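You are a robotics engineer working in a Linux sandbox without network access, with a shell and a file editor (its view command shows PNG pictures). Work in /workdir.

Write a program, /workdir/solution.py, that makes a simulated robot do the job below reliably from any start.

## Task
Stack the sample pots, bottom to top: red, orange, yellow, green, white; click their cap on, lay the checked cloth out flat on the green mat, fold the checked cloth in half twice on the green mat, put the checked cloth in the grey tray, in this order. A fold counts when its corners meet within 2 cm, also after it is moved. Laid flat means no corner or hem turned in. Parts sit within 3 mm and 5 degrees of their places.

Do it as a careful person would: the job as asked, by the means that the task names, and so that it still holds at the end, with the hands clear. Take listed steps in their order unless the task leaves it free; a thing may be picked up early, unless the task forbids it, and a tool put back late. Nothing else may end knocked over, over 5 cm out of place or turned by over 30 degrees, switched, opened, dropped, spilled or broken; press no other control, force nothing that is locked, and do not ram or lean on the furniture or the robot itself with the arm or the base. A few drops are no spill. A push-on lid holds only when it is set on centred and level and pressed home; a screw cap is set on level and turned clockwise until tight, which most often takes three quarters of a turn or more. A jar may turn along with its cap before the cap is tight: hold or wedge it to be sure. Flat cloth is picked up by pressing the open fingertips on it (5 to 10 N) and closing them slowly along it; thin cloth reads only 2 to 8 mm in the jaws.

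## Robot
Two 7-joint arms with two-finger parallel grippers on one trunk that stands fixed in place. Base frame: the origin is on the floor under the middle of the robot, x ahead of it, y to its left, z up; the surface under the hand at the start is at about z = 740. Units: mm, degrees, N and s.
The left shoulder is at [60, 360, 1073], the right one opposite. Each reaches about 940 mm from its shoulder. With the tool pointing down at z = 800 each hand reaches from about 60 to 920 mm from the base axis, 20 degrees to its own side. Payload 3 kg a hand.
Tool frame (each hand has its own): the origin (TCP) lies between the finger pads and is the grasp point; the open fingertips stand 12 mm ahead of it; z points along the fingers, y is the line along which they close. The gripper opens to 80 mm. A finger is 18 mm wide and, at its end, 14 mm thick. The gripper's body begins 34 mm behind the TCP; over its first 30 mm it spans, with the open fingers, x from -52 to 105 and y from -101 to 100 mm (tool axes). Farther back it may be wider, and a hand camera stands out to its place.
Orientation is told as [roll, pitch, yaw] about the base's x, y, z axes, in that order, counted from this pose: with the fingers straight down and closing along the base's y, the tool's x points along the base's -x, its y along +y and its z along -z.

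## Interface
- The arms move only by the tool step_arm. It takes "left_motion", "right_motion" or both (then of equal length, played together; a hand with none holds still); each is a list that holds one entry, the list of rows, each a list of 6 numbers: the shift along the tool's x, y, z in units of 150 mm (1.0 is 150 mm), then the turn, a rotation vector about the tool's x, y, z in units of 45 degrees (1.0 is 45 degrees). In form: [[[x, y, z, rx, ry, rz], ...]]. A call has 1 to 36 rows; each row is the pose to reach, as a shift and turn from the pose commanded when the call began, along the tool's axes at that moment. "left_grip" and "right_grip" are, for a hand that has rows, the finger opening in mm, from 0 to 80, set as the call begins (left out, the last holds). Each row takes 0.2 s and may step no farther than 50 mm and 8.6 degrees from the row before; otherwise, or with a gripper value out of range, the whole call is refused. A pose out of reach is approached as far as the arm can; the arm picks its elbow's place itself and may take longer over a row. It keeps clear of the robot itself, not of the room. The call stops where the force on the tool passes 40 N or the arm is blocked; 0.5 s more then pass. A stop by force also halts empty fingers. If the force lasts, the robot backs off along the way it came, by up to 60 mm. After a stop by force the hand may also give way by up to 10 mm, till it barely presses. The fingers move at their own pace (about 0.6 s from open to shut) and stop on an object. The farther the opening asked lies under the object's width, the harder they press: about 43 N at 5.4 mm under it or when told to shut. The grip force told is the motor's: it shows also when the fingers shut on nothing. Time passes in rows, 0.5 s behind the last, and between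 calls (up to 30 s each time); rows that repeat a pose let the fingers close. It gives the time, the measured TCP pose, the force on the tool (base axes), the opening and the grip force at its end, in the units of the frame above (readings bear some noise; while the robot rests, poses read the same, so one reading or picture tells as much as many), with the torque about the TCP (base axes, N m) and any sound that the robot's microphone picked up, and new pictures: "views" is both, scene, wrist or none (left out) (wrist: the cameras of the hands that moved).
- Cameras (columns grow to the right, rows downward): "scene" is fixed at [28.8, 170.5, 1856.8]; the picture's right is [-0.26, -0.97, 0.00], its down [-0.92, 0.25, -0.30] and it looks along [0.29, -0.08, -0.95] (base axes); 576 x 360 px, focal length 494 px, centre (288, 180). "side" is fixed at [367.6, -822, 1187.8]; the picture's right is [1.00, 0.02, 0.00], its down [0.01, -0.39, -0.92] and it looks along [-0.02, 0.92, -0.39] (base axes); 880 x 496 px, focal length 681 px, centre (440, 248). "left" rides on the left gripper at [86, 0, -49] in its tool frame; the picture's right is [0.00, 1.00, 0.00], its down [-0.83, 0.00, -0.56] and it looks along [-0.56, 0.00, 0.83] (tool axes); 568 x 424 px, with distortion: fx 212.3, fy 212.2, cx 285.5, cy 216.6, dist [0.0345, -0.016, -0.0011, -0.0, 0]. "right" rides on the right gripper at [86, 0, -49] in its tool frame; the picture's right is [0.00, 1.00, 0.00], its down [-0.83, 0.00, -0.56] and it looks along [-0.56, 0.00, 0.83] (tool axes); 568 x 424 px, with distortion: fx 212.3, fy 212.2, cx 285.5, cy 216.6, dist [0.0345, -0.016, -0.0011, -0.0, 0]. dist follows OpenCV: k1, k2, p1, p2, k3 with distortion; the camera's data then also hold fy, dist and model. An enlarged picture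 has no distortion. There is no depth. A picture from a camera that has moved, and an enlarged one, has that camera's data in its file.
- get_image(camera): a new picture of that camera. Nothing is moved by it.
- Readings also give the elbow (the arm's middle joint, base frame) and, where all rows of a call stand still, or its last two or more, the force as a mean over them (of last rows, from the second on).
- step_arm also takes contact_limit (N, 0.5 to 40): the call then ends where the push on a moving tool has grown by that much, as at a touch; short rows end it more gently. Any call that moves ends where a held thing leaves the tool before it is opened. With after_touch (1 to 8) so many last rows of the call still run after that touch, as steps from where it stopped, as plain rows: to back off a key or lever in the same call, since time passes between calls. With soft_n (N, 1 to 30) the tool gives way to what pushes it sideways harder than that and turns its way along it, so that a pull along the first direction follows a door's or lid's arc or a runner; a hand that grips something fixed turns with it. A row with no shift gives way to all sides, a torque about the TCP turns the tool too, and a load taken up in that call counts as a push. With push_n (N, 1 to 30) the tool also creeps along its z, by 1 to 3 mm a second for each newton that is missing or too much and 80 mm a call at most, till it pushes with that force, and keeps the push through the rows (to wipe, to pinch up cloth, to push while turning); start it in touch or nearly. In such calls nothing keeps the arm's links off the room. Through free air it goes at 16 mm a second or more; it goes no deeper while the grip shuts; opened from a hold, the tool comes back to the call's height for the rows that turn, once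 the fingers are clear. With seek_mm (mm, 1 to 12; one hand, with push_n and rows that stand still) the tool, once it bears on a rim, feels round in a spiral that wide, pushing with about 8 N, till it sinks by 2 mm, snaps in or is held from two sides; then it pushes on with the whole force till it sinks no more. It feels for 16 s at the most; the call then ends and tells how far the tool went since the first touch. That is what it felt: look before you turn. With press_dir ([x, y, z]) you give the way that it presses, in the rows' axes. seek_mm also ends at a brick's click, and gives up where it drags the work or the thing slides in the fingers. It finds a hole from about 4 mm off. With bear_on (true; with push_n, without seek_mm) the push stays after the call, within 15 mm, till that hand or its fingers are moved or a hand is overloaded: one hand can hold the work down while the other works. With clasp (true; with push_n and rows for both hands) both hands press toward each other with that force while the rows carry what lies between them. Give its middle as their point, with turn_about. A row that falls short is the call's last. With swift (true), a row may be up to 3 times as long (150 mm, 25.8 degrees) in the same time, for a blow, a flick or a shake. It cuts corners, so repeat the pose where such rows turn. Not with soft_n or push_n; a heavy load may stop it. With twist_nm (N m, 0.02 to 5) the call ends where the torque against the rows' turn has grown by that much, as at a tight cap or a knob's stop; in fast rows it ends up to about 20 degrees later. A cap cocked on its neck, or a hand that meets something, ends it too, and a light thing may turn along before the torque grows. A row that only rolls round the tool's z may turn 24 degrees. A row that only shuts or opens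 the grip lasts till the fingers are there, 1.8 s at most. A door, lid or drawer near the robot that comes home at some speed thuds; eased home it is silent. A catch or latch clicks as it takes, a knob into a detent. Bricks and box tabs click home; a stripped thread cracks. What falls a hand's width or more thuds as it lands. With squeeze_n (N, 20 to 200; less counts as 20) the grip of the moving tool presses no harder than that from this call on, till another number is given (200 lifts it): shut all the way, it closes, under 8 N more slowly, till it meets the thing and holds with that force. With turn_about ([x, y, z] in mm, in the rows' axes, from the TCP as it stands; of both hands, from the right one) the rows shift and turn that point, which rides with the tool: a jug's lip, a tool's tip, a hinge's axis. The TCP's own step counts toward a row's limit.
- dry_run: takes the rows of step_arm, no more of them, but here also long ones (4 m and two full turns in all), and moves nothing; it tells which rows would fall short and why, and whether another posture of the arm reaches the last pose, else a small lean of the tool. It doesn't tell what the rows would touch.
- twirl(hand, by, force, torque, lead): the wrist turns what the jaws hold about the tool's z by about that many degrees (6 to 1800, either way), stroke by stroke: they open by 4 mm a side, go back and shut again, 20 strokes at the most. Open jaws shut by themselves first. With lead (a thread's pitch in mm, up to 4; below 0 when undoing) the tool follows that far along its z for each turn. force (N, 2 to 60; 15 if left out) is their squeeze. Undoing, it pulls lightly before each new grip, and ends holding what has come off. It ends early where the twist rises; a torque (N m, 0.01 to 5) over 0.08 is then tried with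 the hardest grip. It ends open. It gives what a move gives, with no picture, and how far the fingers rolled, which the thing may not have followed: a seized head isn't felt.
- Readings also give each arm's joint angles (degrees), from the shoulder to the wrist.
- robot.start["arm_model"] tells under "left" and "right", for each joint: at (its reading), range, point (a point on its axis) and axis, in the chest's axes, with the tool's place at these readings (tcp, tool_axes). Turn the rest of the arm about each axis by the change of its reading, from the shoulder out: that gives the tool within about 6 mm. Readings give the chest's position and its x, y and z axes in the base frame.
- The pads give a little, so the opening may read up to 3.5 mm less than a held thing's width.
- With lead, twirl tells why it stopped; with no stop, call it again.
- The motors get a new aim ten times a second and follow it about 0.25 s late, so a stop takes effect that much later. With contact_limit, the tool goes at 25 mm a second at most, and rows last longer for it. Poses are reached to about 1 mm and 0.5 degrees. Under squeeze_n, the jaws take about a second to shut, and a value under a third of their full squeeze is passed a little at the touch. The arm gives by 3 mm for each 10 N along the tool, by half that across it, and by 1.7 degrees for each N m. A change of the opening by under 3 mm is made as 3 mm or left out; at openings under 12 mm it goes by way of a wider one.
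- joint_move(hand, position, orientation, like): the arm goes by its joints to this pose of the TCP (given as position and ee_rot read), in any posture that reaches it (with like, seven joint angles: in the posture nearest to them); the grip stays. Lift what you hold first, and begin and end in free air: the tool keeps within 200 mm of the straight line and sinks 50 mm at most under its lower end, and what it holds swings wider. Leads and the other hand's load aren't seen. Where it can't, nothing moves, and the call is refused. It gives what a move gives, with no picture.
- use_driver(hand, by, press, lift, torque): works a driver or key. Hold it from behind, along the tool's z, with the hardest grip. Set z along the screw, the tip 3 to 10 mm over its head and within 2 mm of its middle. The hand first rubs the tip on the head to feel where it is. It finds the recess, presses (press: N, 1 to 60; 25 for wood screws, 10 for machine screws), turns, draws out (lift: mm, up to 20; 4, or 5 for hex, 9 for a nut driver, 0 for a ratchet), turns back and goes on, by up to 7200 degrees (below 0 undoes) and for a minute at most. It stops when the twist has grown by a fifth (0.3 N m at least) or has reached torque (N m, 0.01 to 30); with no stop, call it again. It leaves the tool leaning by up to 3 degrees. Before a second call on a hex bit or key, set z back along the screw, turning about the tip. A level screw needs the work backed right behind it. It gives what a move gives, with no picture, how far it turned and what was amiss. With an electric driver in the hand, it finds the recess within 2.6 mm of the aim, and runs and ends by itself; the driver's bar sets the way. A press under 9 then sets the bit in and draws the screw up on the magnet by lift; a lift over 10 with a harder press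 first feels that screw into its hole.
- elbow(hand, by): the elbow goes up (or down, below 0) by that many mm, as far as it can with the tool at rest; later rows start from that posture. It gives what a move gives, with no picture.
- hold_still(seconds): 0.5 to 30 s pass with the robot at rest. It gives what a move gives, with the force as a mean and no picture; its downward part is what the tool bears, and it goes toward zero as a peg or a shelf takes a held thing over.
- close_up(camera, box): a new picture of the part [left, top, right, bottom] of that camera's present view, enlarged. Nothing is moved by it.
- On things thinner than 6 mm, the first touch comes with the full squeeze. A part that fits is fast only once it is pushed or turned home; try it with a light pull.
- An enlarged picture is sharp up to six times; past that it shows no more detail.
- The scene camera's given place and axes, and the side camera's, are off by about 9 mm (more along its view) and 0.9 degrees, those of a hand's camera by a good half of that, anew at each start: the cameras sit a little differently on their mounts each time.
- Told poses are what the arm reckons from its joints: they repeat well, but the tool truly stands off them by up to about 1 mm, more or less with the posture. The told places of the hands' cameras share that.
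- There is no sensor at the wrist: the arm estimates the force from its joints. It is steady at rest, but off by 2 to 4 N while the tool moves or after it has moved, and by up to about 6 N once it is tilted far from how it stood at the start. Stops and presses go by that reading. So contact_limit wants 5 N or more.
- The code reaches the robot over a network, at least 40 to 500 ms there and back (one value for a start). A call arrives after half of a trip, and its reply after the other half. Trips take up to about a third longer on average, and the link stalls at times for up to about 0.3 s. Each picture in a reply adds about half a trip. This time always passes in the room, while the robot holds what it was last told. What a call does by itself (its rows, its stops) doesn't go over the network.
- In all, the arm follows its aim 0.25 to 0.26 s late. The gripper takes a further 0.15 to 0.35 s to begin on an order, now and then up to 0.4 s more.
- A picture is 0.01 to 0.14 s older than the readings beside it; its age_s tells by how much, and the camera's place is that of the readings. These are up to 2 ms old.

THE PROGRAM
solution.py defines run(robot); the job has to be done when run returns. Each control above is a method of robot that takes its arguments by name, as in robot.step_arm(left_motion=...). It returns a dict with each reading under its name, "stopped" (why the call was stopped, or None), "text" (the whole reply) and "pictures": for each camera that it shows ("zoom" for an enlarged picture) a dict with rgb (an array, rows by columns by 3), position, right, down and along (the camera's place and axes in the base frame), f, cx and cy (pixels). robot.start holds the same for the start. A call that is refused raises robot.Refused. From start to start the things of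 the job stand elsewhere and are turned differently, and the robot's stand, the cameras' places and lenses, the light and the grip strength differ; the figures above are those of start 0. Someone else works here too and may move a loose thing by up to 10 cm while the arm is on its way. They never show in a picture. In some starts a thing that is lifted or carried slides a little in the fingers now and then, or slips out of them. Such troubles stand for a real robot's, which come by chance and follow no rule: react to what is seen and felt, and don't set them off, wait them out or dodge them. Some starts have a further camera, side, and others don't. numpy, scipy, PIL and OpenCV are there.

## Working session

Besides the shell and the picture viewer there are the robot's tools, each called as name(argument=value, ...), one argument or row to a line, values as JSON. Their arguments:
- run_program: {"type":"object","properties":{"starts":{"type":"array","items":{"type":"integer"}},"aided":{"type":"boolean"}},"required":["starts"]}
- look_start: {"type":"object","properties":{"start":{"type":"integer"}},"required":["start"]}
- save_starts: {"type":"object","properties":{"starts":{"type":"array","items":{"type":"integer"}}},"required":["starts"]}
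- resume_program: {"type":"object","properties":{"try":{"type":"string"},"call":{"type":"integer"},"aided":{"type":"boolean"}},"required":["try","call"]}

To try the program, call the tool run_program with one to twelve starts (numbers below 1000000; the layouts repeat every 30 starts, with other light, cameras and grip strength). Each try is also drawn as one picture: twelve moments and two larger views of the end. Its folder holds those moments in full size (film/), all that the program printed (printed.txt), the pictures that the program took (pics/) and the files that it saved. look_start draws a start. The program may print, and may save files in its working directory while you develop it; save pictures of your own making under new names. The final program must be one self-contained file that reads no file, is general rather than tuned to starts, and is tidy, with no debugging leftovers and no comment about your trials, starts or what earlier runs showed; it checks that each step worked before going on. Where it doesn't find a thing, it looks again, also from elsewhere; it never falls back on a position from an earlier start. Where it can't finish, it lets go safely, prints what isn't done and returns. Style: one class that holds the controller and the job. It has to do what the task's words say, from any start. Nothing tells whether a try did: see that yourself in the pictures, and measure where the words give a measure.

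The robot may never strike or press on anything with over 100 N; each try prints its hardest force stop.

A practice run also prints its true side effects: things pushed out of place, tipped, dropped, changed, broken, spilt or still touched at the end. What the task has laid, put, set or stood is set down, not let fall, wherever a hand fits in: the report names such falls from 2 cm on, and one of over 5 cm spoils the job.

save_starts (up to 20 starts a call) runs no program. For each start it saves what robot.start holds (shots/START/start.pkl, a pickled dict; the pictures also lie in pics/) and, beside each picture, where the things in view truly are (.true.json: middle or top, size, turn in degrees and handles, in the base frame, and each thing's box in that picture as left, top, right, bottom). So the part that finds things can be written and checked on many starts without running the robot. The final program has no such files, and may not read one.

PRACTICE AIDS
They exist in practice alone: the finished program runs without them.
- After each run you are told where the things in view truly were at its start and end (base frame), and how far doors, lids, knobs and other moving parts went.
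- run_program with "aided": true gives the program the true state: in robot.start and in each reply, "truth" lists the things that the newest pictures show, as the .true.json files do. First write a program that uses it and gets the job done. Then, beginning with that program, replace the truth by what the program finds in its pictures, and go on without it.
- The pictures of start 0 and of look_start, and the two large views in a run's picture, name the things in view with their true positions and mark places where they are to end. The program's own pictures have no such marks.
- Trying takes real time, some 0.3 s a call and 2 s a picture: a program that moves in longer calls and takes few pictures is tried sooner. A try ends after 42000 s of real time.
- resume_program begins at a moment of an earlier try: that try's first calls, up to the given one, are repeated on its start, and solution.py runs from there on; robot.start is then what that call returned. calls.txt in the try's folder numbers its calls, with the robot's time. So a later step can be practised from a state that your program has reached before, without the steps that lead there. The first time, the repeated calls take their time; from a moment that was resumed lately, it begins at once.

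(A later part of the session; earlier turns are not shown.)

run_program(
  starts=[244,245,246,247,248,249,250,251,252,253,254,255],
  aided=true,
)

```text
start 244: the program ran to its end; ended at 1309 s after 773 calls; force stops 1, the hardest at 55 N; side effects: none; picture: runs/156_start244/film.png
truly, at the start (base frame, mm): red sample pot middle [393.0, -17.0, 760.0], turned -90.0 degrees; orange sample pot middle [301.0, -220.0, 760.0], turned -89.0 degrees; yellow sample pot middle [399.0, -243.0, 760.0], turned -93.0 degrees; green sample pot middle [400.0, -159.0, 760.0], turned -92.0 degrees; white sample pot middle [317.0, -58.0, 760.0], turned -88.0 degrees; black pot cap middle [308.0, -146.0, 748.0], turned -6.0 degrees; checked cloth middle [466.0, 302.0, 764.0], its own corners [[439.0, 266.0, 741.0], [498.0, 190.0, 741.0], [420.0, 298.0, 790.0], [443.0, 476.0, 741.0]], 18% lying open; green mat top [498.0, 295.0, 740.0], turned -90.0 degrees; grey tray top [573.0, -145.0, 744.0], turned -90.0 degrees; grey tray middle [573.0, -145.0, 755.0], turned -90.0 degrees
truly, at the end (base frame, mm): red sample pot middle [754.0, -215.0, 760.0], turned -140.0 degrees; orange sample pot middle [754.0, -215.0, 794.0], turned -139.0 degrees; yellow sample pot middle [754.0, -215.0, 828.0], turned -113.0 degrees; green sample pot middle [754.0, -215.0, 862.0], turned -143.0 degrees; white sample pot middle [754.0, -214.0, 896.0], turned -137.0 degrees; black pot cap middle [754.0, -214.0, 919.0], turned -56.0 degrees; checked cloth middle [400.0, 117.0, 745.0], its own corners [[308.0, 207.0, 745.0], [309.0, 202.0, 747.0], [320.0, 214.0, 752.0], [327.0, 214.0, 741.0]], 25% lying open; green mat top [498.0, 295.0, 740.0], turned -90.0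 degrees; grey tray top [573.0, -145.0, 744.0], turned -90.0 degrees; grey tray middle [573.0, -145.0, 755.0], turned -90.0 degrees; yellow t-shirt middle [391.0, 745.0, 770.0], its own corners (two of the hem, then the upper outer ends) [[314.0, 766.0, 742.0], [380.0, 716.0, 744.0], [379.0, 659.0, 741.0], [336.0, 834.0, 741.0]], the middle of its top edge [490.0, 720.0, 749.0], 17% lying open
Stopped, because practice time is over. Not done: laying out and folding the cloth, and putting it in the tray.

start 245: the program ran to its end; ended at 1328 s after 772 calls; force stops 2, the hardest at 57 N; side effects: none; picture: runs/156_start245/film.png
truly, at the start (base frame, mm): red sample pot middle [391.0, -14.0, 760.0], turned 168.0 degrees; orange sample pot middle [322.0, -239.0, 760.0], turned -20.0 degrees; yellow sample pot middle [408.0, -247.0, 760.0], turned -89.0 degrees; green sample pot middle [407.0, -95.0, 760.0], turned -73.0 degrees; white sample pot middle [297.0, -32.0, 760.0], turned 73.0 degrees; black pot cap middle [328.0, -135.0, 748.0], turned 13.0 degrees; checked cloth middle [473.0, 310.0, 764.0], its own corners [[437.0, 271.0, 741.0], [507.0, 219.0, 747.0], [414.0, 276.0, 744.0], [384.0, 427.0, 741.0]], 18% lying open; green mat top [498.0, 295.0, 740.0], turned -90.0 degrees; grey tray top [573.0, -145.0, 744.0], turned -90.0 degrees; grey tray middle [573.0, -145.0, 755.0], turned -90.0 degrees; yellow t-shirt middle [392.0, 744.0, 770.0], its own corners (two of the hem, then the upper outer ends) [[314.0, 765.0, 742.0], [380.0, 716.0, 744.0], [379.0, 659.0, 741.0], [337.0, 834.0, 741.0]], the middle of its top edge [490.0, 720.0, 749.0], 17% lying open
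truly, at the end (base frame, mm): red sample pot middle [754.0, -216.0, 760.0], turned 143.0 degrees; orange sample pot middle [754.0, -215.0, 794.0], turned -70.0 degrees; yellow sample pot middle [754.0, -215.0, 828.0], turned -139.0 degrees; green sample pot middle [753.0, -215.0, 862.0], turned -123.0 degrees; white sample pot middle [753.0, -216.0, 896.0], turned 23.0 degrees; black pot cap middle [753.0, -216.0, 919.0], turned -40.0 degrees; checked cloth middle [543.0, 248.0, 750.0], its own corners [[632.0, 444.0, 741.0], [540.0, 199.0, 743.0], [402.0, 47.0, 741.0], [415.0, 212.0, 747.0]], 35% lying open; green mat top [498.0, 295.0, 740.0], turned -90.0 degrees; grey tray top [573.0, -145.0, 744.0], turned -90.0 degrees; grey tray middle [573.0, -145.0, 755.0], turned -90.0 degrees; yellow t-shirt middle [392.0, 744.0, 770.0], its own corners (two of the hem, then the upper outer ends) [[314.0, 765.0, 742.0], [380.0, 716.0, 744.0], [379.0, 659.0, 741.0], [337.0, 834.0, 741.0]], the middle of its top edge [490.0, 720.0, 749.0], 17% lying open
Stopped, because practice time is over. Not done: laying out and folding the cloth, and putting it in the tray.

start 246: the program ran to its end; ended at 1215 s after 607 calls; force stops 1, the hardest at 48 N; side effects: none; picture: runs/156_start246/film.png
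truly, at the start (base frame, mm): red sample pot middle [392.0, -43.0, 760.0], turned 30.0 degrees; orange sample pot middle [314.0, -246.0, 760.0], turned 132.0 degrees; yellow sample pot middle [403.0, -242.0, 760.0], turned -93.0 degrees; green sample pot middle [412.0, -148.0, 760.0], turned -87.0 degrees; white sample pot middle [304.0, -15.0, 760.0], turned -69.0 degrees; black pot cap middle [310.0, -146.0, 748.0], turned -174.0 degrees; checked cloth middle [447.0, 276.0, 764.0], its own corners [[430.0, 242.0, 741.0], [486.0, 166.0, 743.0], [386.0, 269.0, 741.0], [451.0, 455.0, 742.0]], 18% lying open; green mat top [498.0, 295.0, 740.0], turned -90.0 degrees; grey tray top [573.0, -145.0, 744.0], turned -90.0 degrees; grey tray middle [573.0, -145.0, 755.0], turned -90.0 degrees
truly, at the end (base frame, mm): red sample pot middle [751.0, -215.0, 760.0], turned -20.0 degrees; orange sample pot middle [751.0, -216.0, 794.0], turned 82.0 degrees; yellow sample pot middle [751.0, -216.0, 828.0], turned -143.0 degrees; green sample pot middle [751.0, -216.0, 862.0], turned -136.0 degrees; white sample pot middle [751.0, -216.0, 896.0], turned -119.0 degrees; black pot cap middle [751.0, -216.0, 919.0], turned 136.0 degrees; checked cloth middle [579.0, -144.0, 748.0], its own corners [[505.0, -37.0, 754.0], [506.0, -39.0, 756.0], [512.0, -33.0, 757.0], [509.0, -38.0, 750.0]], 26% lying open; green mat top [498.0, 295.0, 740.0], turned -90.0 degrees; grey tray top [573.0, -145.0, 744.0], turned -90.0 degrees; grey tray middle [573.0, -145.0, 755.0], turned -90.0 degrees; yellow t-shirt middle [391.0, 745.0, 770.0], its own corners (two of the hem, then the upper outer ends) [[314.0, 766.0, 742.0], [380.0, 716.0, 744.0], [379.0, 659.0, 741.0], [336.0, 834.0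, 741.0]], the middle of its top edge [490.0, 720.0, 749.0], 17% lying open

start 247: the program ran to its end; ended at 1312 s after 715 calls; force stops 5, the hardest at 70 N; side effects: none; picture: runs/156_start247/film.png
truly, at the start (base frame, mm): red sample pot middle [394.0, 50.0, 760.0], turned 6.0 degrees; orange sample pot middle [303.0, -158.0, 760.0], turned -87.0 degrees; yellow sample pot middle [383.0, -128.0, 760.0], turned -92.0 degrees; green sample pot middle [397.0, -49.0, 760.0], turned 36.0 degrees; white sample pot middle [307.0, 37.0, 760.0], turned -125.0 degrees; black pot cap middle [302.0, -62.0, 748.0], turned 5.0 degrees; checked cloth middle [445.0, 388.0, 763.0], its own corners [[411.0, 348.0, 741.0], [492.0, 271.0, 744.0], [400.0, 348.0, 741.0], [386.0, 559.0, 743.0]], 19% lying open; green mat top [498.0, 395.0, 740.0], turned -90.0 degrees; grey tray top [573.0, -45.0, 744.0], turned -90.0 degrees; grey tray middle [573.0, -45.0, 755.0], turned -90.0 degrees
truly, at the end (base frame, mm): red sample pot middle [754.0, -115.0, 760.0], turned -43.0 degrees; orange sample pot middle [755.0, -115.0, 794.0], turned -137.0 degrees; yellow sample pot middle [755.0, -115.0, 828.0], turned -172.0 degrees; green sample pot middle [755.0, -114.0, 862.0], turned -14.0 degrees; white sample pot middle [755.0, -114.0, 896.0], turned -174.0 degrees; black pot cap middle [755.0, -114.0, 919.0], turned -45.0 degrees; checked cloth middle [471.0, 342.0, 742.0], its own corners [[649.0, 139.0, 745.0], [302.0, 138.0, 741.0], [291.0, 544.0, 741.0], [634.0, 546.0, 748.0]], 99% lying open; green mat top [498.0, 395.0, 740.0], turned -90.0 degrees; grey tray top [573.0, -45.0, 744.0], turned -90.0 degrees; grey tray middle [573.0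, -45.0, 755.0], turned -90.0 degrees; yellow t-shirt middle [392.0, 844.0, 770.0], its own corners (two of the hem, then the upper outer ends) [[314.0, 865.0, 742.0], [381.0, 816.0, 744.0], [380.0, 759.0, 741.0], [337.0, 934.0, 741.0]], the middle of its top edge [490.0, 820.0, 749.0], 17% lying open
Stopped, because practice time is over. Not done: laying out and folding the cloth, and putting it in the tray.

start 248: the program ran to its end; ended at 760 s after 402 calls; force stops 0; side effects: none; picture: runs/156_start248/film.png
truly, at the start (base frame, mm): red sample pot middle [397.0, 17.0, 760.0], turned -23.0 degrees; orange sample pot middle [322.0, -185.0, 760.0], turned -80.0 degrees; yellow sample pot middle [404.0, -174.0, 760.0], turned 61.0 degrees; green sample pot middle [391.0, -77.0, 760.0], turned -114.0 degrees; white sample pot middle [302.0, 39.0, 760.0], turned -103.0 degrees; black pot cap middle [299.0, -55.0, 748.0], turned -153.0 degrees; checked cloth middle [486.0, 278.0, 764.0], its own corners [[459.0, 250.0, 741.0], [525.0, 181.0, 741.0], [432.0, 258.0, 772.0], [423.0, 429.0, 741.0]], 17% lying open; green mat top [498.0, 345.0, 740.0], turned -90.0 degrees; grey tray top [573.0, -95.0, 744.0], turned -90.0 degrees; grey tray middle [573.0, -95.0, 755.0], turned -90.0 degrees
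truly, at the end (base frame, mm): red sample pot middle [754.0, -167.0, 760.0], turned -73.0 degrees; orange sample pot middle [754.0, -167.0, 794.0], turned -130.0 degrees; yellow sample pot middle [754.0, -166.0, 828.0], turned 11.0 degrees; green sample pot middle [753.0, -166.0, 862.0], turned -167.0 degrees; white sample pot middle [753.0, -166.0, 896.0], turned -153.0 degrees; black pot cap middle [753.0, -166.0, 919.0], turned 157.0 degrees; checked cloth middle [579.0, -94.0, 748.0], its own corners [[507.0, 14.0, 746.0], [503.0, 8.0, 756.0], [514.0, 15.0, 754.0], [512.0, 15.0, 745.0]], 26% lying open; green mat top [498.0, 345.0, 740.0], turned -90.0 degrees; grey tray top [573.0, -95.0, 744.0], turned -90.0 degrees; grey tray middle [573.0, -95.0, 755.0], turned -90.0 degrees; yellow t-shirt middle [391.0, 795.0, 770.0], its own corners (two of the hem, then the upper outer ends) [[314.0, 816.0, 742.0], [380.0, 766.0, 744.0], [379.0, 709.0, 741.0], [336.0, 884.0, 741.0]], the middle of its top edge [490.0, 770.0, 749.0], 17% lying open

start 249: the program ran to its end; ended at 1328 s after 724 calls; force stops 1, the hardest at 46 N; side effects: none; picture: runs/156_start249/film.png
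truly, at the start (base frame, mm): red sample pot middle [386.0, 20.0, 760.0], turned -73.0 degrees; orange sample pot middle [314.0, -199.0, 760.0], turned 72.0 degrees; yellow sample pot middle [406.0, -162.0, 760.0], turned -93.0 degrees; green sample pot middle [413.0, -77.0, 760.0], turned -88.0 degrees; white sample pot middle [262.0, 60.0, 760.0], turned 131.0 degrees; black pot cap middle [288.0, -67.0, 748.0], turned -142.0 degrees; checked cloth middle [490.0, 307.0, 764.0], its own corners [[453.0, 265.0, 741.0], [519.0, 190.0, 741.0], [453.0, 317.0, 784.0], [506.0, 480.0, 741.0]], 19% lying open; grey tray top [573.0, -95.0, 744.0], turned -90.0 degrees; grey tray middle [573.0, -95.0, 755.0], turned -90.0 degrees
truly, at the end (base frame, mm): red sample pot middle [753.0, -167.0, 760.0], turned -123.0 degrees; orange sample pot middle [753.0, -167.0, 794.0], turned 22.0 degrees; yellow sample pot middle [752.0, -167.0, 828.0], turned -113.0 degrees; green sample pot middle [752.0, -167.0, 862.0], turned -138.0 degrees; white sample pot middle [752.0, -167.0, 896.0], turned 81.0 degrees; black pot cap middle [752.0, -167.0, 919.0], turned 173.0 degrees; checked cloth middle [462.0, 306.0, 742.0], its own corners [[297.0, 87.0, 741.0], [628.0, 133.0, 753.0], [617.0, 512.0, 761.0], [291.0, 483.0, 743.0]], 98% lying open; green mat top [498.0, 345.0, 740.0], turned -90.0 degrees; grey tray top [573.0, -95.0, 744.0], turned -90.0 degrees; grey tray middle [573.0, -95.0, 755.0], turned -90.0 degrees; yellow t-shirt middle [392.0, 794.0, 770.0], its own corners (two of the hem, then the upper outer ends) [[314.0, 815.0, 742.0], [381.0, 766.0, 744.0], [379.0, 709.0, 741.0], [337.0, 884.0, 741.0]], the middle of its top edge [490.0, 770.0, 749.0], 17% lying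 open
Stopped, because practice time is over. Not done: laying out and folding the cloth, and putting it in the tray.

start 250: the program ran to its end; ended at 1155 s after 647 calls; force stops 0; side effects: none; picture: runs/156_start250/film.png
truly, at the start (base frame, mm): red sample pot middle [381.0, -111.0, 760.0], turned 122.0 degrees; orange sample pot middle [314.0, -329.0, 760.0], turned 170.0 degrees; yellow sample pot middle [397.0, -328.0, 760.0], turned -89.0 degrees; green sample pot middle [403.0, -243.0, 760.0], turned 41.0 degrees; white sample pot middle [288.0, -123.0, 760.0], turned 13.0 degrees; black pot cap middle [271.0, -242.0, 748.0], turned -64.0 degrees; checked cloth middle [443.0, 205.0, 763.0], its own corners [[420.0, 169.0, 741.0], [469.0, 107.0, 746.0], [404.0, 223.0, 764.0], [417.0, 388.0, 743.0]], 19% lying open; green mat top [498.0, 195.0, 740.0], turned -90.0 degrees; grey tray top [573.0, -245.0, 744.0], turned -90.0 degrees; grey tray middle [573.0, -245.0, 755.0], turned -90.0 degrees
truly, at the end (base frame, mm): red sample pot middle [751.0, -315.0, 760.0], turned 71.0 degrees; orange sample pot middle [752.0, -315.0, 794.0], turned 120.0 degrees; yellow sample pot middle [752.0, -315.0, 828.0], turned -110.0 degrees; green sample pot middle [752.0, -315.0, 862.0], turned -10.0 degrees; white sample pot middle [751.0, -315.0, 896.0], turned -38.0 degrees; black pot cap middle [751.0, -315.0, 919.0], turned -114.0 degrees; checked cloth middle [564.0, -257.0, 748.0], its own corners [[481.0, -164.0, 765.0], [478.0, -161.0, 749.0], [471.0, -165.0, 748.0], [474.0, -173.0, 755.0]], 26% lying open; green mat top [498.0, 195.0, 740.0], turned -90.0 degrees; grey tray top [573.0, -245.0, 744.0], turned -90.0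 degrees; grey tray middle [573.0, -245.0, 755.0], turned -90.0 degrees; yellow t-shirt middle [392.0, 644.0, 770.0], its own corners (two of the hem, then the upper outer ends) [[314.0, 665.0, 742.0], [380.0, 616.0, 744.0], [379.0, 559.0, 741.0], [337.0, 734.0, 741.0]], the middle of its top edge [490.0, 620.0, 749.0], 17% lying open

start 251: the program ran to its end; ended at 1334 s after 686 calls; force stops 2, the hardest at 57 N; side effects: none; picture: runs/156_start251/film.png
truly, at the start (base frame, mm): red sample pot middle [389.0, 85.0, 760.0], turned 9.0 degrees; orange sample pot middle [332.0, -126.0, 760.0], turned 19.0 degrees; yellow sample pot middle [414.0, -115.0, 760.0], turned 77.0 degrees; green sample pot middle [395.0, -20.0, 760.0], turned -93.0 degrees; white sample pot middle [311.0, 87.0, 760.0], turned -88.0 degrees; black pot cap middle [297.0, 5.0, 748.0], turned 179.0 degrees; checked cloth middle [515.0, 342.0, 766.0], its own corners [[478.0, 311.0, 741.0], [527.0, 232.0, 744.0], [480.0, 369.0, 741.0], [504.0, 519.0, 741.0]], 18% lying open; green mat top [498.0, 395.0, 740.0], turned -90.0 degrees; grey tray top [573.0, -45.0, 744.0], turned -90.0 degrees; grey tray middle [573.0, -45.0, 755.0], turned -90.0 degrees
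truly, at the end (base frame, mm): red sample pot middle [751.0, -114.0, 760.0], turned -41.0 degrees; orange sample pot middle [751.0, -114.0, 794.0], turned -31.0 degrees; yellow sample pot middle [751.0, -114.0, 828.0], turned 27.0 degrees; green sample pot middle [751.0, -114.0, 862.0], turned -144.0 degrees; white sample pot middle [750.0, -115.0, 896.0], turned -139.0 degrees; black pot cap middle [750.0, -115.0, 919.0], turned 129.0 degrees; checked cloth middle [438.0, 298.0, 749.0], its own corners [[346.0, 512.0, 754.0], [510.0, 241.0, 741.0], [594.0, 255.0, 741.0], [477.0, 189.0, 741.0]], 28% lying open; green mat top [498.0, 395.0, 740.0], turned -90.0 degrees; grey tray top [573.0, -45.0, 744.0], turned -90.0 degrees; grey tray middle [573.0, -45.0, 755.0], turned -90.0 degrees; yellow t-shirt middle [391.0, 845.0, 770.0], its own corners (two of the hem, then the upper outer ends) [[314.0, 866.0, 742.0], [380.0, 816.0, 744.0], [379.0, 759.0, 741.0], [336.0, 934.0, 741.0]], the middle of its top edge [490.0, 820.0, 749.0], 17% lying open
Stopped, because practice time is over. Not done: laying out and folding the cloth, and putting it in the tray.

start 252: the program ran to its end; ended at 1340 s after 771 calls; force stops 2, the hardest at 47 N; side effects: none; picture: runs/156_start252/film.png
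truly, at the start (base frame, mm): red sample pot middle [380.0, -41.0, 760.0], turned -5.0 degrees; orange sample pot middle [320.0, -223.0, 760.0], turned -92.0 degrees; yellow sample pot middle [400.0, -261.0, 760.0], turned 175.0 degrees; green sample pot middle [391.0, -147.0, 760.0], turned -163.0 degrees; white sample pot middle [264.0, -24.0, 760.0], turned -32.0 degrees; black pot cap middle [298.0, -110.0, 748.0], turned -164.0 degrees; checked cloth middle [447.0, 317.0, 761.0], its own corners [[434.0, 281.0, 741.0], [499.0, 214.0, 741.0], [414.0, 279.0, 747.0], [380.0, 483.0, 741.0]], 18% lying open; green mat top [498.0, 295.0, 740.0], turned -90.0 degrees; grey tray top [573.0, -145.0, 744.0], turned -90.0 degrees; grey tray middle [573.0, -145.0, 755.0], turned -90.0 degrees
truly, at the end (base frame, mm): red sample pot middle [752.0, -216.0, 760.0], turned -56.0 degrees; orange sample pot middle [753.0, -215.0, 794.0], turned -143.0 degrees; yellow sample pot middle [753.0, -215.0, 828.0], turned 124.0 degrees; green sample pot middle [754.0, -214.0, 862.0], turned 147.0 degrees; white sample pot middle [754.0, -214.0, 896.0], turned -82.0 degrees; black pot cap middle [754.0, -214.0, 919.0], turned 146.0 degrees; checked cloth middle [461.0, 212.0, 755.0], its own corners [[499.0, 109.0, 741.0], [399.0, 342.0, 747.0], [489.0, 222.0, 741.0], [452.0, 150.0, 780.0]], 24% lying open; green mat top [498.0, 295.0, 740.0], turned -90.0 degrees; grey tray top [573.0, -145.0, 744.0], turned -90.0 degrees; grey tray middle [573.0, -145.0, 755.0], turned -90.0 degrees; yellow t-shirt middle [392.0, 744.0, 770.0], its own corners (two of the hem, then the upper outer ends) [[314.0, 765.0, 742.0], [380.0, 716.0, 744.0], [379.0, 659.0, 741.0], [337.0, 834.0,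 741.0]], the middle of its top edge [490.0, 720.0, 749.0], 17% lying open
Stopped, because practice time is over. Not done: laying out and folding the cloth, and putting it in the tray.

start 253: the program ran to its end; ended at 849 s after 482 calls; force stops 1, the hardest at 51 N; side effects: none; picture: runs/156_start253/film.png
truly, at the start (base frame, mm): red sample pot middle [400.0, -21.0, 760.0], turned -39.0 degrees; orange sample pot middle [317.0, -235.0, 760.0], turned -104.0 degrees; yellow sample pot middle [407.0, -229.0, 760.0], turned -97.0 degrees; green sample pot middle [372.0, -146.0, 760.0], turned -90.0 degrees; white sample pot middle [297.0, -1.0, 760.0], turned -86.0 degrees; black pot cap middle [286.0, -140.0, 748.0], turned 157.0 degrees; checked cloth middle [414.0, 301.0, 761.0], its own corners [[395.0, 262.0, 741.0], [483.0, 210.0, 741.0], [353.0, 311.0, 741.0], [399.0, 489.0, 743.0]], 24% lying open; green mat top [498.0, 295.0, 740.0], turned -90.0 degrees; grey tray top [573.0, -145.0, 744.0], turned -90.0 degrees; grey tray middle [573.0, -145.0, 755.0], turned -90.0 degrees
truly, at the end (base frame, mm): red sample pot middle [749.0, -213.0, 760.0], turned -88.0 degrees; orange sample pot middle [750.0, -214.0, 794.0], turned -154.0 degrees; yellow sample pot middle [750.0, -214.0, 828.0], turned -147.0 degrees; green sample pot middle [750.0, -214.0, 862.0], turned -140.0 degrees; white sample pot middle [750.0, -213.0, 896.0], turned -135.0 degrees; black pot cap middle [750.0, -213.0, 919.0], turned 107.0 degrees; checked cloth middle [581.0, -148.0, 748.0], its own corners [[507.0, -39.0, 748.0], [507.0, -46.0, 754.0], [516.0, -37.0, 760.0], [517.0, -39.0, 745.0]], 26% lying open; green mat top [498.0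, 295.0, 740.0], turned -90.0 degrees; grey tray top [573.0, -145.0, 744.0], turned -90.0 degrees; grey tray middle [573.0, -145.0, 755.0], turned -90.0 degrees; yellow t-shirt middle [391.0, 745.0, 770.0], its own corners (two of the hem, then the upper outer ends) [[314.0, 766.0, 742.0], [380.0, 716.0, 744.0], [379.0, 659.0, 741.0], [336.0, 834.0, 741.0]], the middle of its top edge [490.0, 720.0, 749.0], 17% lying open

start 254: the program ran to its end; ended at 1352 s after 742 calls; force stops 1, the hardest at 48 N; side effects: none; picture: runs/156_start254/film.png
truly, at the start (base frame, mm): red sample pot middle [393.0, -24.0, 760.0], turned 72.0 degrees; orange sample pot middle [284.0, -234.0, 760.0], turned -117.0 degrees; yellow sample pot middle [373.0, -226.0, 760.0], turned -122.0 degrees; green sample pot middle [397.0, -140.0, 760.0], turned -72.0 degrees; white sample pot middle [296.0, -12.0, 760.0], turned 74.0 degrees; black pot cap middle [298.0, -103.0, 748.0], turned -93.0 degrees; checked cloth middle [452.0, 273.0, 762.0], its own corners [[420.0, 243.0, 741.0], [486.0, 171.0, 741.0], [420.0, 292.0, 787.0], [402.0, 444.0, 742.0]], 19% lying open; green mat top [498.0, 295.0, 740.0], turned -90.0 degrees; grey tray top [573.0, -145.0, 744.0], turned -90.0 degrees; grey tray middle [573.0, -145.0, 755.0], turned -90.0 degrees
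truly, at the end (base frame, mm): red sample pot middle [752.0, -216.0, 760.0], turned 22.0 degrees; orange sample pot middle [751.0, -216.0, 794.0], turned -166.0 degrees; yellow sample pot middle [752.0, -215.0, 828.0], turned -172.0 degrees; green sample pot middle [752.0, -214.0, 862.0], turned -122.0 degrees; white sample pot middle [752.0, -214.0, 896.0], turned 25.0 degrees; black pot cap middle [752.0, -214.0, 919.0], turned -143.0 degrees; checked cloth middle [447.0, 213.0, 751.0], its own corners [[504.0, 266.0, 741.0], [357.0, 366.0, 741.0], [466.0, 186.0, 777.0], [517.0, 195.0, 741.0]], 27% lying open; green mat top [498.0, 295.0, 740.0], turned -90.0 degrees; grey tray top [573.0, -145.0, 744.0], turned -90.0 degrees; grey tray middle [573.0, -145.0, 755.0], turned -90.0 degrees; yellow t-shirt middle [391.0, 745.0, 770.0], its own corners (two of the hem, then the upper outer ends) [[314.0, 766.0, 742.0], [380.0, 716.0, 744.0], [379.0, 659.0, 741.0], [336.0, 834.0, 741.0]], the middle of its top edge [490.0, 720.0, 749.0], 17% lying open
Stopped, because practice time is over. Not done: laying out and folding the cloth, and putting it in the tray.

start 255: the program ran to its end; ended at 1046 s after 561 calls; force stops 1, the hardest at 50 N; side effects: none; picture: runs/156_start255/film.png
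truly, at the start (base frame, mm): red sample pot middle [401.0, -118.0, 760.0], turned -76.0 degrees; orange sample pot middle [314.0, -325.0, 760.0], turned -94.0 degrees; yellow sample pot middle [399.0, -311.0, 760.0], turned -105.0 degrees; green sample pot middle [391.0, -213.0, 760.0], turned -176.0 degrees; white sample pot middle [299.0, -105.0, 760.0], turned 33.0 degrees; black pot cap middle [300.0, -225.0, 748.0], turned 90.0 degrees; checked cloth middle [437.0, 205.0, 765.0], its own corners [[424.0, 166.0, 741.0], [497.0, 114.0, 742.0], [389.0, 197.0, 773.0], [390.0, 382.0, 741.0]], 18% lying open; green mat top [498.0, 195.0, 740.0], turned -90.0 degrees; grey tray top [573.0, -245.0, 744.0], turned -90.0 degrees; grey tray middle [573.0, -245.0, 755.0], turned -90.0 degrees
truly, at the end (base frame, mm): red sample pot middle [752.0, -315.0, 760.0], turned -126.0 degrees; orange sample pot middle [752.0, -315.0, 794.0], turned -145.0 degrees; yellow sample pot middle [753.0, -315.0, 828.0], turned -155.0 degrees; green sample pot middle [753.0, -314.0, 862.0], turned 134.0 degrees; white sample pot middle [753.0, -313.0, 896.0], turned -16.0 degrees; black pot cap middle [753.0, -313.0, 919.0], turned 40.0 degrees; checked cloth middle [579.0, -245.0, 748.0], its own corners [[504.0, -138.0, 755.0], [502.0, -148.0, 764.0], [515.0, -137.0, 769.0], [514.0, -145.0, 753.0]], 26% lying open; green mat top [498.0, 195.0, 740.0], turned -90.0 degrees; grey tray top [573.0, -245.0, 744.0], turned -90.0 degrees; grey tray middle [573.0, -245.0, 755.0], turned -90.0 degrees; yellow t-shirt middle [392.0, 644.0, 770.0], its own corners (two of the hem, then the upper outer ends) [[314.0, 665.0, 742.0], [380.0, 616.0, 744.0], [379.0, 559.0, 741.0], [337.0,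 734.0, 741.0]], the middle of its top edge [490.0, 620.0, 749.0], 17% lying open
```

```bash
cd /workdir; python3 dev/ev.py runs/156*
```

```text
156_start244 |#142 (18) fl cast#162 (40) sp480 (38) fl sp380 (84) lay#218 sp369 (99) u u (99) s (99) insp#274 (99) (99) u (99) insp#292 (99) (99) u (100) s (100) FOLD1#317 (51) sf5 sf9 FOLD2#354 #401! the ridge did not reach the left hand (16 m67) shake_out#410 (24) fl cast#454 (45) sp480 (56) fl sp380 (86) lay#510 sp369 (98) u #549uncurl:F55 u (99) s s (99) s s (99) lay#589 sp369 (99) u u (99) s (100) s (100) insp#656 (100) (100) (100) FOLD1#665 (51) sf5 sf5 FOLD2#702 (26 m22) sf16 s (26 m22) sf16 dr #769GIVEUP practice time is over
156_start245 #28take_part:LEFT #28! stopped in row 4 (right hand): the held th |#152 (18) fl cast#170 (35) (41) sp414 (34) fl sp467 (55) fl cast#241 (45) sp480 (39) fl swap#271 sp357 (82) fl sp316 (89) tips#319 sp314 (97) (97) fl cast#367 (39) sp482 (54) fl sp380 (96) lay#419 sp370 (99) u u (99) s s (99) s s (99) lay#494 sp369 (99) u u (99) s s (100) s s (100) lay#569 sp370 (99) u #605uncurl:F51 #606uncurl:F57 u (99) s s (100) s s (100) insp#641 (100) (100) (100) FOLD1#650 (51) sf8 sf5 FOLD2#687 (28 m56) shake_out#744 #768GIVEUP practice time is over
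156_start246 |#142 (18) fl cast#160 (41) (56) (49) sp454 (66) fl sp451 (57) fl cast#237 (28) sp440 (64) fl sp436 (57) fl cast#303 (36) (36) sp423 (83) dr (94) lay#350 sp368 (98) u #401uncurl:F48 u (99) s (99) s (99) dr (98) insp#434 (98) (98) u (99) insp#452 (99) (99) u (99) FOLD1#470 (51) sf6 sf3 FOLD2#507 (26 m12) sf9 s (26 m9) sf9 dr (26 m10) sf9 PUT#571 (26 m9) sf6 #603DONE 1208.8
156_start247 |#128 (19) fl cast#146 (51) sp482 (42) fl sp385 (80) dr (81) dr (81) lay#220 sp368 (99) u #256uncurl:F49 u (99) s s s (99) s (99) insp#291 (99) (99) u u (100) insp#318 (100) (100) u (100) FOLD1#336 #363hang_and_trail:OOR (51) sf4 sf6 FOLD2#373 #420! the ridge did not reach the left hand (16) shake_out#429 (17) fl cast#471 (26) (28) sp357 (31) fl sp391 (57) lay#529 sp370 (98) u #565uncurl:F70 u (99) s s (99) s (99) insp#595 (99) (99) u u u #626uncurl:F64 #627uncurl:F57 #628uncurl:F56 (100) insp#631 (100) (100) u u (100) lay#662 sp370 (99) u u #710GIVEUP practice time is over
156_start248 #76! the green part is not in the jaws |#137 (17) fl cast#155 (40) (63) sp480 (56) fl sp329 (93) fl sp378 (90) dr (99) s (99) dr (98) s (99) FOLD1#264 (50) sf7 sf5 FOLD2#302 (27 m17) sf14 s (27 m17) sf14 dr (26 m16) sf15 PUT#366 (26 m15) sf11 #398DONE 753.0
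156_start249 |#128 (19) fl cast#146 (39) (57) sp482 (56) fl sp313 (90) fl sp379 (81) dr (85) lay#237 sp369 (99) u u (99) s (99) s (99) lay#304 sp369 (98) u u (98) s s s s (100) s s (100) insp#383 (100) (100) (100) FOLD1#392 (51) sf7 sf5 FOLD2#429 (27 m33) shake_out#480 (21) fl cast#522 (32) (32) sp480 (57) fl sp389 (85) lay#580 sp366 (97) u u (97) s s s s (98) s s s s (97) lay#671 sp368 (98) u u #717uncurl:F46 #719GIVEUP practice time is over
156_start250 #26! stopped in row 4 (right hand): the force o |#164 (19) fl cast#182 (42) (48) (50) sp480 (57) fl sp387 (64) fl sp478 (35) fl cast#282 (48) sp481 (52) fl swap#312 sp369 (88) lay#338 sp369 (99) u u (98) s (98) s (99) lay#405 sp368 (100) u u (98) s s (99) s (99) insp#472 (99) (99) u u (99) insp#499 (99) (99) (99) FOLD1#508 (51) sf7 sf5 FOLD2#545 (26 m23) sf16 s (26 m19) sf15 dr (26 m19) sf15 PUT#611 (26 m19) sf11 #643DONE 1148.6
156_start251 #93! the white part is not in the jaws |#137 (18) fl cast#155 (41) (60) sp483 (55) fl sp318 (89) fl sp360 (83) lay#248 sp368 (99) u u (99) s s s (100) s (100) lay#322 sp369 (100) u #370uncurl:F57 #371uncurl:F54 u (99) s (99) dr (99) insp#399 (99) (99) u u (100) s (100) insp#433 (100) (100) u (100) FOLD1#451 #478hang_and_trail:OOR (50) sf5 sf6 FOLD2#488 #535! the ridge did not reach the left hand (18) shake_out#544 (17) fl cast#586 (41) sp481 (51) fl sp339 (85) fl sp372 (65) fl sp480 #677GIVEUP practice time is over
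156_start252 |#142 (18) fl cast#173 (26) (24) sp332 (31) fl sp313 (46) fl sp411 (38) fl cast#266 (43) (41) (32) (38) #292! no second corner came to lie open (39) fl cast#314 (39) (53) sp482 (50) fl sp382 (84) lay#372 sp369 (97) u #409uncurl:F47 u (100) s (100) s (100) dr (100) insp#443 (100) (100) u u u u (98) insp#488 (98) (98) u #503uncurl:F46 (100) FOLD1#506 (50) sf7 sf8 FOLD2#543 #582! the ridge did not reach the left hand (15) shake_out#591 (17) fl cast#633 (16) (13) #647! no second corner came to lie open (14) fl cast#669 (13) (19) (20) #688! no second corner came to lie open (22) fl cast#710 (21) (28) sp298 (28) fl sp344 #763GIVEUP practice time is over
156_start253 |#142 (24) fl #157gather:F51 cast#160 (50) sp483 (53) fl sp395 (89) lay#212 sp370 (100) u u (100) s s (100) s s (100) lay#287 sp368 (100) u u (100) insp#336 (100) (100) (100) FOLD1#345 (51) sf6 sf6 FOLD2#382 (27 m16) sf15 s (27 m16) sf15 dr (26 m15) sf15 PUT#446 (26 m15) sf12 #478DONE 842.7
156_start254 |#142 (19) fl cast#160 (47) (42) (55) sp482 (54) fl sp385 (84) lay#224 sp369 (100) u u (100) s s (100) s s (100) lay#299 sp370 (100) u #335uncurl:F48 u (100) s s (100) insp#359 (100) (100) u u (100) s (100) insp#393 (100) (100) (100) FOLD1#402 (51) sf7 sf3 FOLD2#439 #486! the ridge did not reach the left hand (17) shake_out#495 (16) fl cast#537 (43) sp479 (39) fl swap#567 sp301 (73) tips#593 sp327 (81) u u (80) fl cast#659 (24) (24) sp311 (52) fl sp428 (56) fl sp427 #734GIVEUP practice time is over
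156_start255 |#156 (18) fl cast#174 (40) sp480 (61) fl swap#204 #217gather:F50 sp406 (68) fl sp327 (97) fl cast#265 (43) (47) sp483 (54) fl sp393 (93) lay#324 sp369 (99) u u (99) s s (100) s s (100) insp#395 (100) (100) u (100) insp#413 (100) (100) (100) FOLD1#422 (51) sf4 sf6 FOLD2#459 (26 m18) sf13 s (26 m19) sf13 dr (26 m19) sf14 PUT#525 (26 m17) sf11 #557DONE 1039.1
```

```bash
cd /workdir; diff <(sed -n '/Handling the cloth/,/development only/p' runs/145_start223/solution.py) <(sed -n '/Handling the cloth/,/development only/p' solution.py) | cut -c1-170 | grep -v '^> *$' | head -90; for d in runs/145* runs/156*; do awk -v d=${d#runs/} '/DO fold_second/{p=1;s=d" "} p&&/^drawn/{gsub(/drawn|\[|\]/,"");s=s sprintf("%d,%d ",$1,$2)} p&&/regrip/{match($0,/ o[0-9.]+/);o=substr($0,RSTART,RLENGTH)} p&&/catch_ridge/{match($0,/ o[0-9.]+/);l=substr($0,RSTART,RLENGTH)} p&&/^cloth/{print s,"R"o,"L"l,$NF;p=0}' $d/log.txt; done
```

```text
27,29c27,28
<         line = at(edge, TABLE + 3) + np.arange(30, -40, -0.5)[:, None] * inward
<         rgb = colours_at(self.picture(hand), line[:, None] + np.arange(-6, 7)[:, None] * np.cross(inward, Z))[0]
<         bare = cloth_coloured(rgb).mean(1) < 0.5
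---
>         grid = at(edge, TABLE + 3) + level_grid(0 * Z, (70, 50)) @ turn(bearing(-inward) * Z).T
>         bare = cloth_coloured(self.picture(hand), grid)[40:110, 44:57].mean(1) < 0.5
32c31
<         return at(line[bare.argmax()] - edge, 0)
---
>         return (30.25 - bare.argmax()) * inward
141c140
<     def smooth(self, hand, point, outward, height, length=60):
---
>     def smooth(self, point, outward, height):
143c142
<         out = point - SHOULDER[hand]
---
>         out = point - SHOULDER["left"]
145,149c144,149
<         start, end = (tcp_over(point - reach * outward, axes) for reach in (length, 16))
<         self.hover({hand: (start, axes)}, grip=0)
<         self.travel({hand: (start + 20 * Z, axes)}, step=25)
<         self.travel({hand: [(spot, axes) for spot in (start + height * Z, end + height * Z, end + PAT * Z)]}, step=6, rest=2)
<         self.travel({hand: self.raised(hand, 850)})
---
>         start, end = (tcp_over(point - reach * outward, axes) for reach in (60, 16))
>         self.hover({"left": (start, axes)}, grip=0)
>         self.travel({"left": (start + 20 * Z, axes)}, step=25)
>         self.travel({"left": [(spot, axes) for spot in (start + height * Z, end + height * Z, end + PAT * Z)]},
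>                     step=6, rest=2)
>         self.travel({"left": self.raised("left", 850)})
162c162
<         height = self.place("left")[2] - pose(24, 0)[0][2] - np.interp(apart(tip, SHOULDER["left"]), [270, 400], [0.3, 1.5])
---
>         height = self.place("left")[2] - pose(24, 0)[0][2] - np.interp(apart(tip, SHOULDER["left"]), [270, 400], [1, 1.5])
308c308
<         self.smoothings, cloth = 0, self.overview()
---
>         self.smoothings, self.inspections, cloth = 0, 2, self.overview()
321c321
<                     self.smooth("left", point, outward, 9 - 2 * self.smoothings)
---
>                     self.smooth(point, outward, 9 - 2 * self.smoothings)
337a338,352
>     def flatten_corners(self, cloth):
>         """Uncurls the corners that stand up, which seem to reach out farther when seen from the other side."""
>         middle, angle = lie_of(cloth)
>         self.travel({hand: (middle + [45, 215 * side, 325], pointed(tool(0, 15), -side * Y, 15))
>                      for hand, side in SIDE.items()})
>         seen = {side: self.see_cloth(hand, self.mat) for hand, side in SIDE.items()}
>         self.park("right")
>         if any(view is None for view in seen.values()):
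>             raise Setback("the cloth is not where it was")
>         ways = [(turn(angle * Z) @ unit(x * X + y * Y), y) for x, y in corners_of(cloth)]
>         curled = [(tip_of(seen[y], way)[0], way) for way, y in ways if (seen[-y] @ way).max() - (seen[y] @ way).max() > 5.5]
>         self.inspections = self.inspections - 1 if curled else 0
>         for tip, outward in curled:
>             self.uncurl(at(tip, TABLE) + 3 * outward, outward)
458c473
<         self.pinch({"right": (corners[1, -1], inward)}, LAYING, 60, roll=2.5, creep=0.6)
---
>         self.pinch({"right": (corners[1, -1], inward)}, LAYING, 34, roll=2.5)
460c475
<         end = at(middle - 96 * heading(angle + 134), TABLE + TRAY_FLOOR + 20)
---
>         end = at(middle - 93 * heading(angle + 124), TABLE + TRAY_FLOOR + 20)
463c478
<             return [(end + before * heading(angle + 129) + height * Z, tool(angle + 38)) for before, height in stations]
---
>             return [(end + before * heading(angle + 136) + height * Z, tool(angle + 45)) for before, height in stations]
466,467c481,482
<         self.carry({"right": lift + over_tray((220, 72))}, step=15)
<         self.carry({"right": over_tray((100, 72), (45, 50), (0, 0))}, step=8)
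---
>         self.carry({"right": lift + over_tray((225, 72))}, step=15)
>         self.carry({"right": over_tray((120, 72), (65, 55), (25, 36), (-16, 26), (0, 0))}, step=8)
469c484
<         self.move({"right": over_tray((0, 16), (-14, 22), (-14, 120))}, step=10, grip=34)
---
>         self.move({"right": over_tray((0, 24), (-20, 28), (-20, 120))}, step=10, grip=34)
475c490
<             self.travel({"right": [self.raised("right", 990), (floor + station, tool(0, 20))]}, grip=80)
---
>             self.travel({"right": [self.raised("right", 990), (floor + station, tool(0, 15))]}, grip=80)
478c493
<                 return dyed_part(self.view, cloth)
---
>                 return dyed_part(self.view, cloth, self.tray[1])
504c519
145_start223 9,4 12,7 16,12 21,16 26,20 31,25 36,29 44,29  R o3.4 L o6.8 14]
145_start225 2,6 4,10 9,14 16,20 23,25 28,29 31,32 35,32  R o3.6 L o5.4 20]
145_start226 10,3 14,8 19,13 25,18 30,22 35,26 37,27  R o3.9 L o6.2 20]
145_start227 11,5 13,8 17,13 22,17 26,21 31,25 36,28  R o4.5 L o4.8 13]
145_start228 7,4 12,9 18,13 23,17 29,21 33,26 35,28  R o4.6 L o6.4 11]
145_start229 7,5 13,9 18,14 23,19 28,24 31,27 35,28  R o4.4 L o8.6 18]
145_start240 6,4 11,9 16,13 21,18 25,22 30,28 32,31  R o4.3 L o5.1 23]
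145_start241 6,2 9,6 13,10 18,16 21,20 27,26 31,32 30,42  R o3.3 L o4.6 28]
145_start242 5,3 3,4 4,5 3,7 -4,8 9,10 16,14 18,15 18,20 16,24 15,28 17,32  R o2.2 L o0.0 103]
156_start244 6,3 9,4 10,4 9,3 10,2 10,2 10,3 10,2 10,3 11,4 13,6 15,10  R o2.9 L o0.0 67]
156_start244 0,4 0,6 3,10 6,14 12,18 18,24 24,28 28,30 41,26  R o4.2 L o6.6 22]
156_start245 3,6 2,9 1,12 1,15 0,17 1,21 3,26 4,31 11,36 18,41 22,46  R o4.4 L o5.4 56]
156_start246 5,5 10,9 16,14 21,20 25,24 28,29 31,33  R o3.9 L o5.1 12]
156_start247 9,2 11,2 12,1 13,0 14,0 16,-1 17,-3 18,-7 19,-9 21,-14 23,-19 24,-22  R o2.9 L o0.0 88]
156_start248 7,6 11,10 17,17 23,22 28,28 32,31 34,34  R o3.4 L o5.0 17]
156_start249 3,6 5,9 8,13 11,17 18,22 23,28 27,31 43,35  R o2.3 L o5.5 33]
156_start250 0,6 8,10 13,14 18,18 22,22 28,27 31,31 32,32  R o3.3 L o5.2 23]
156_start251 1,3 2,3 3,3 2,3 3,3 3,4 4,4 3,4 0,6 -1,9 -1,16 -1,21  R o1.9 L o0.0 152]
156_start252 7,7 8,10 10,10 11,10 13,10 17,-2 20,-2 23,3  R o3.8 L o0.0 100]
156_start253 7,9 12,13 18,18 23,23 28,28 32,31 33,34  R o4.0 L o5.0 16]
156_start254 2,0 3,0 3,0 4,0 5,9 6,12 7,16 10,17 12,16 15,16 17,15 20,16  R o2.2 L o0.0 140]
156_start255 2,3 5,8 9,13 17,22 24,28 28,33 29,35 28,38  R o3.8 L o5.2 18]
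```

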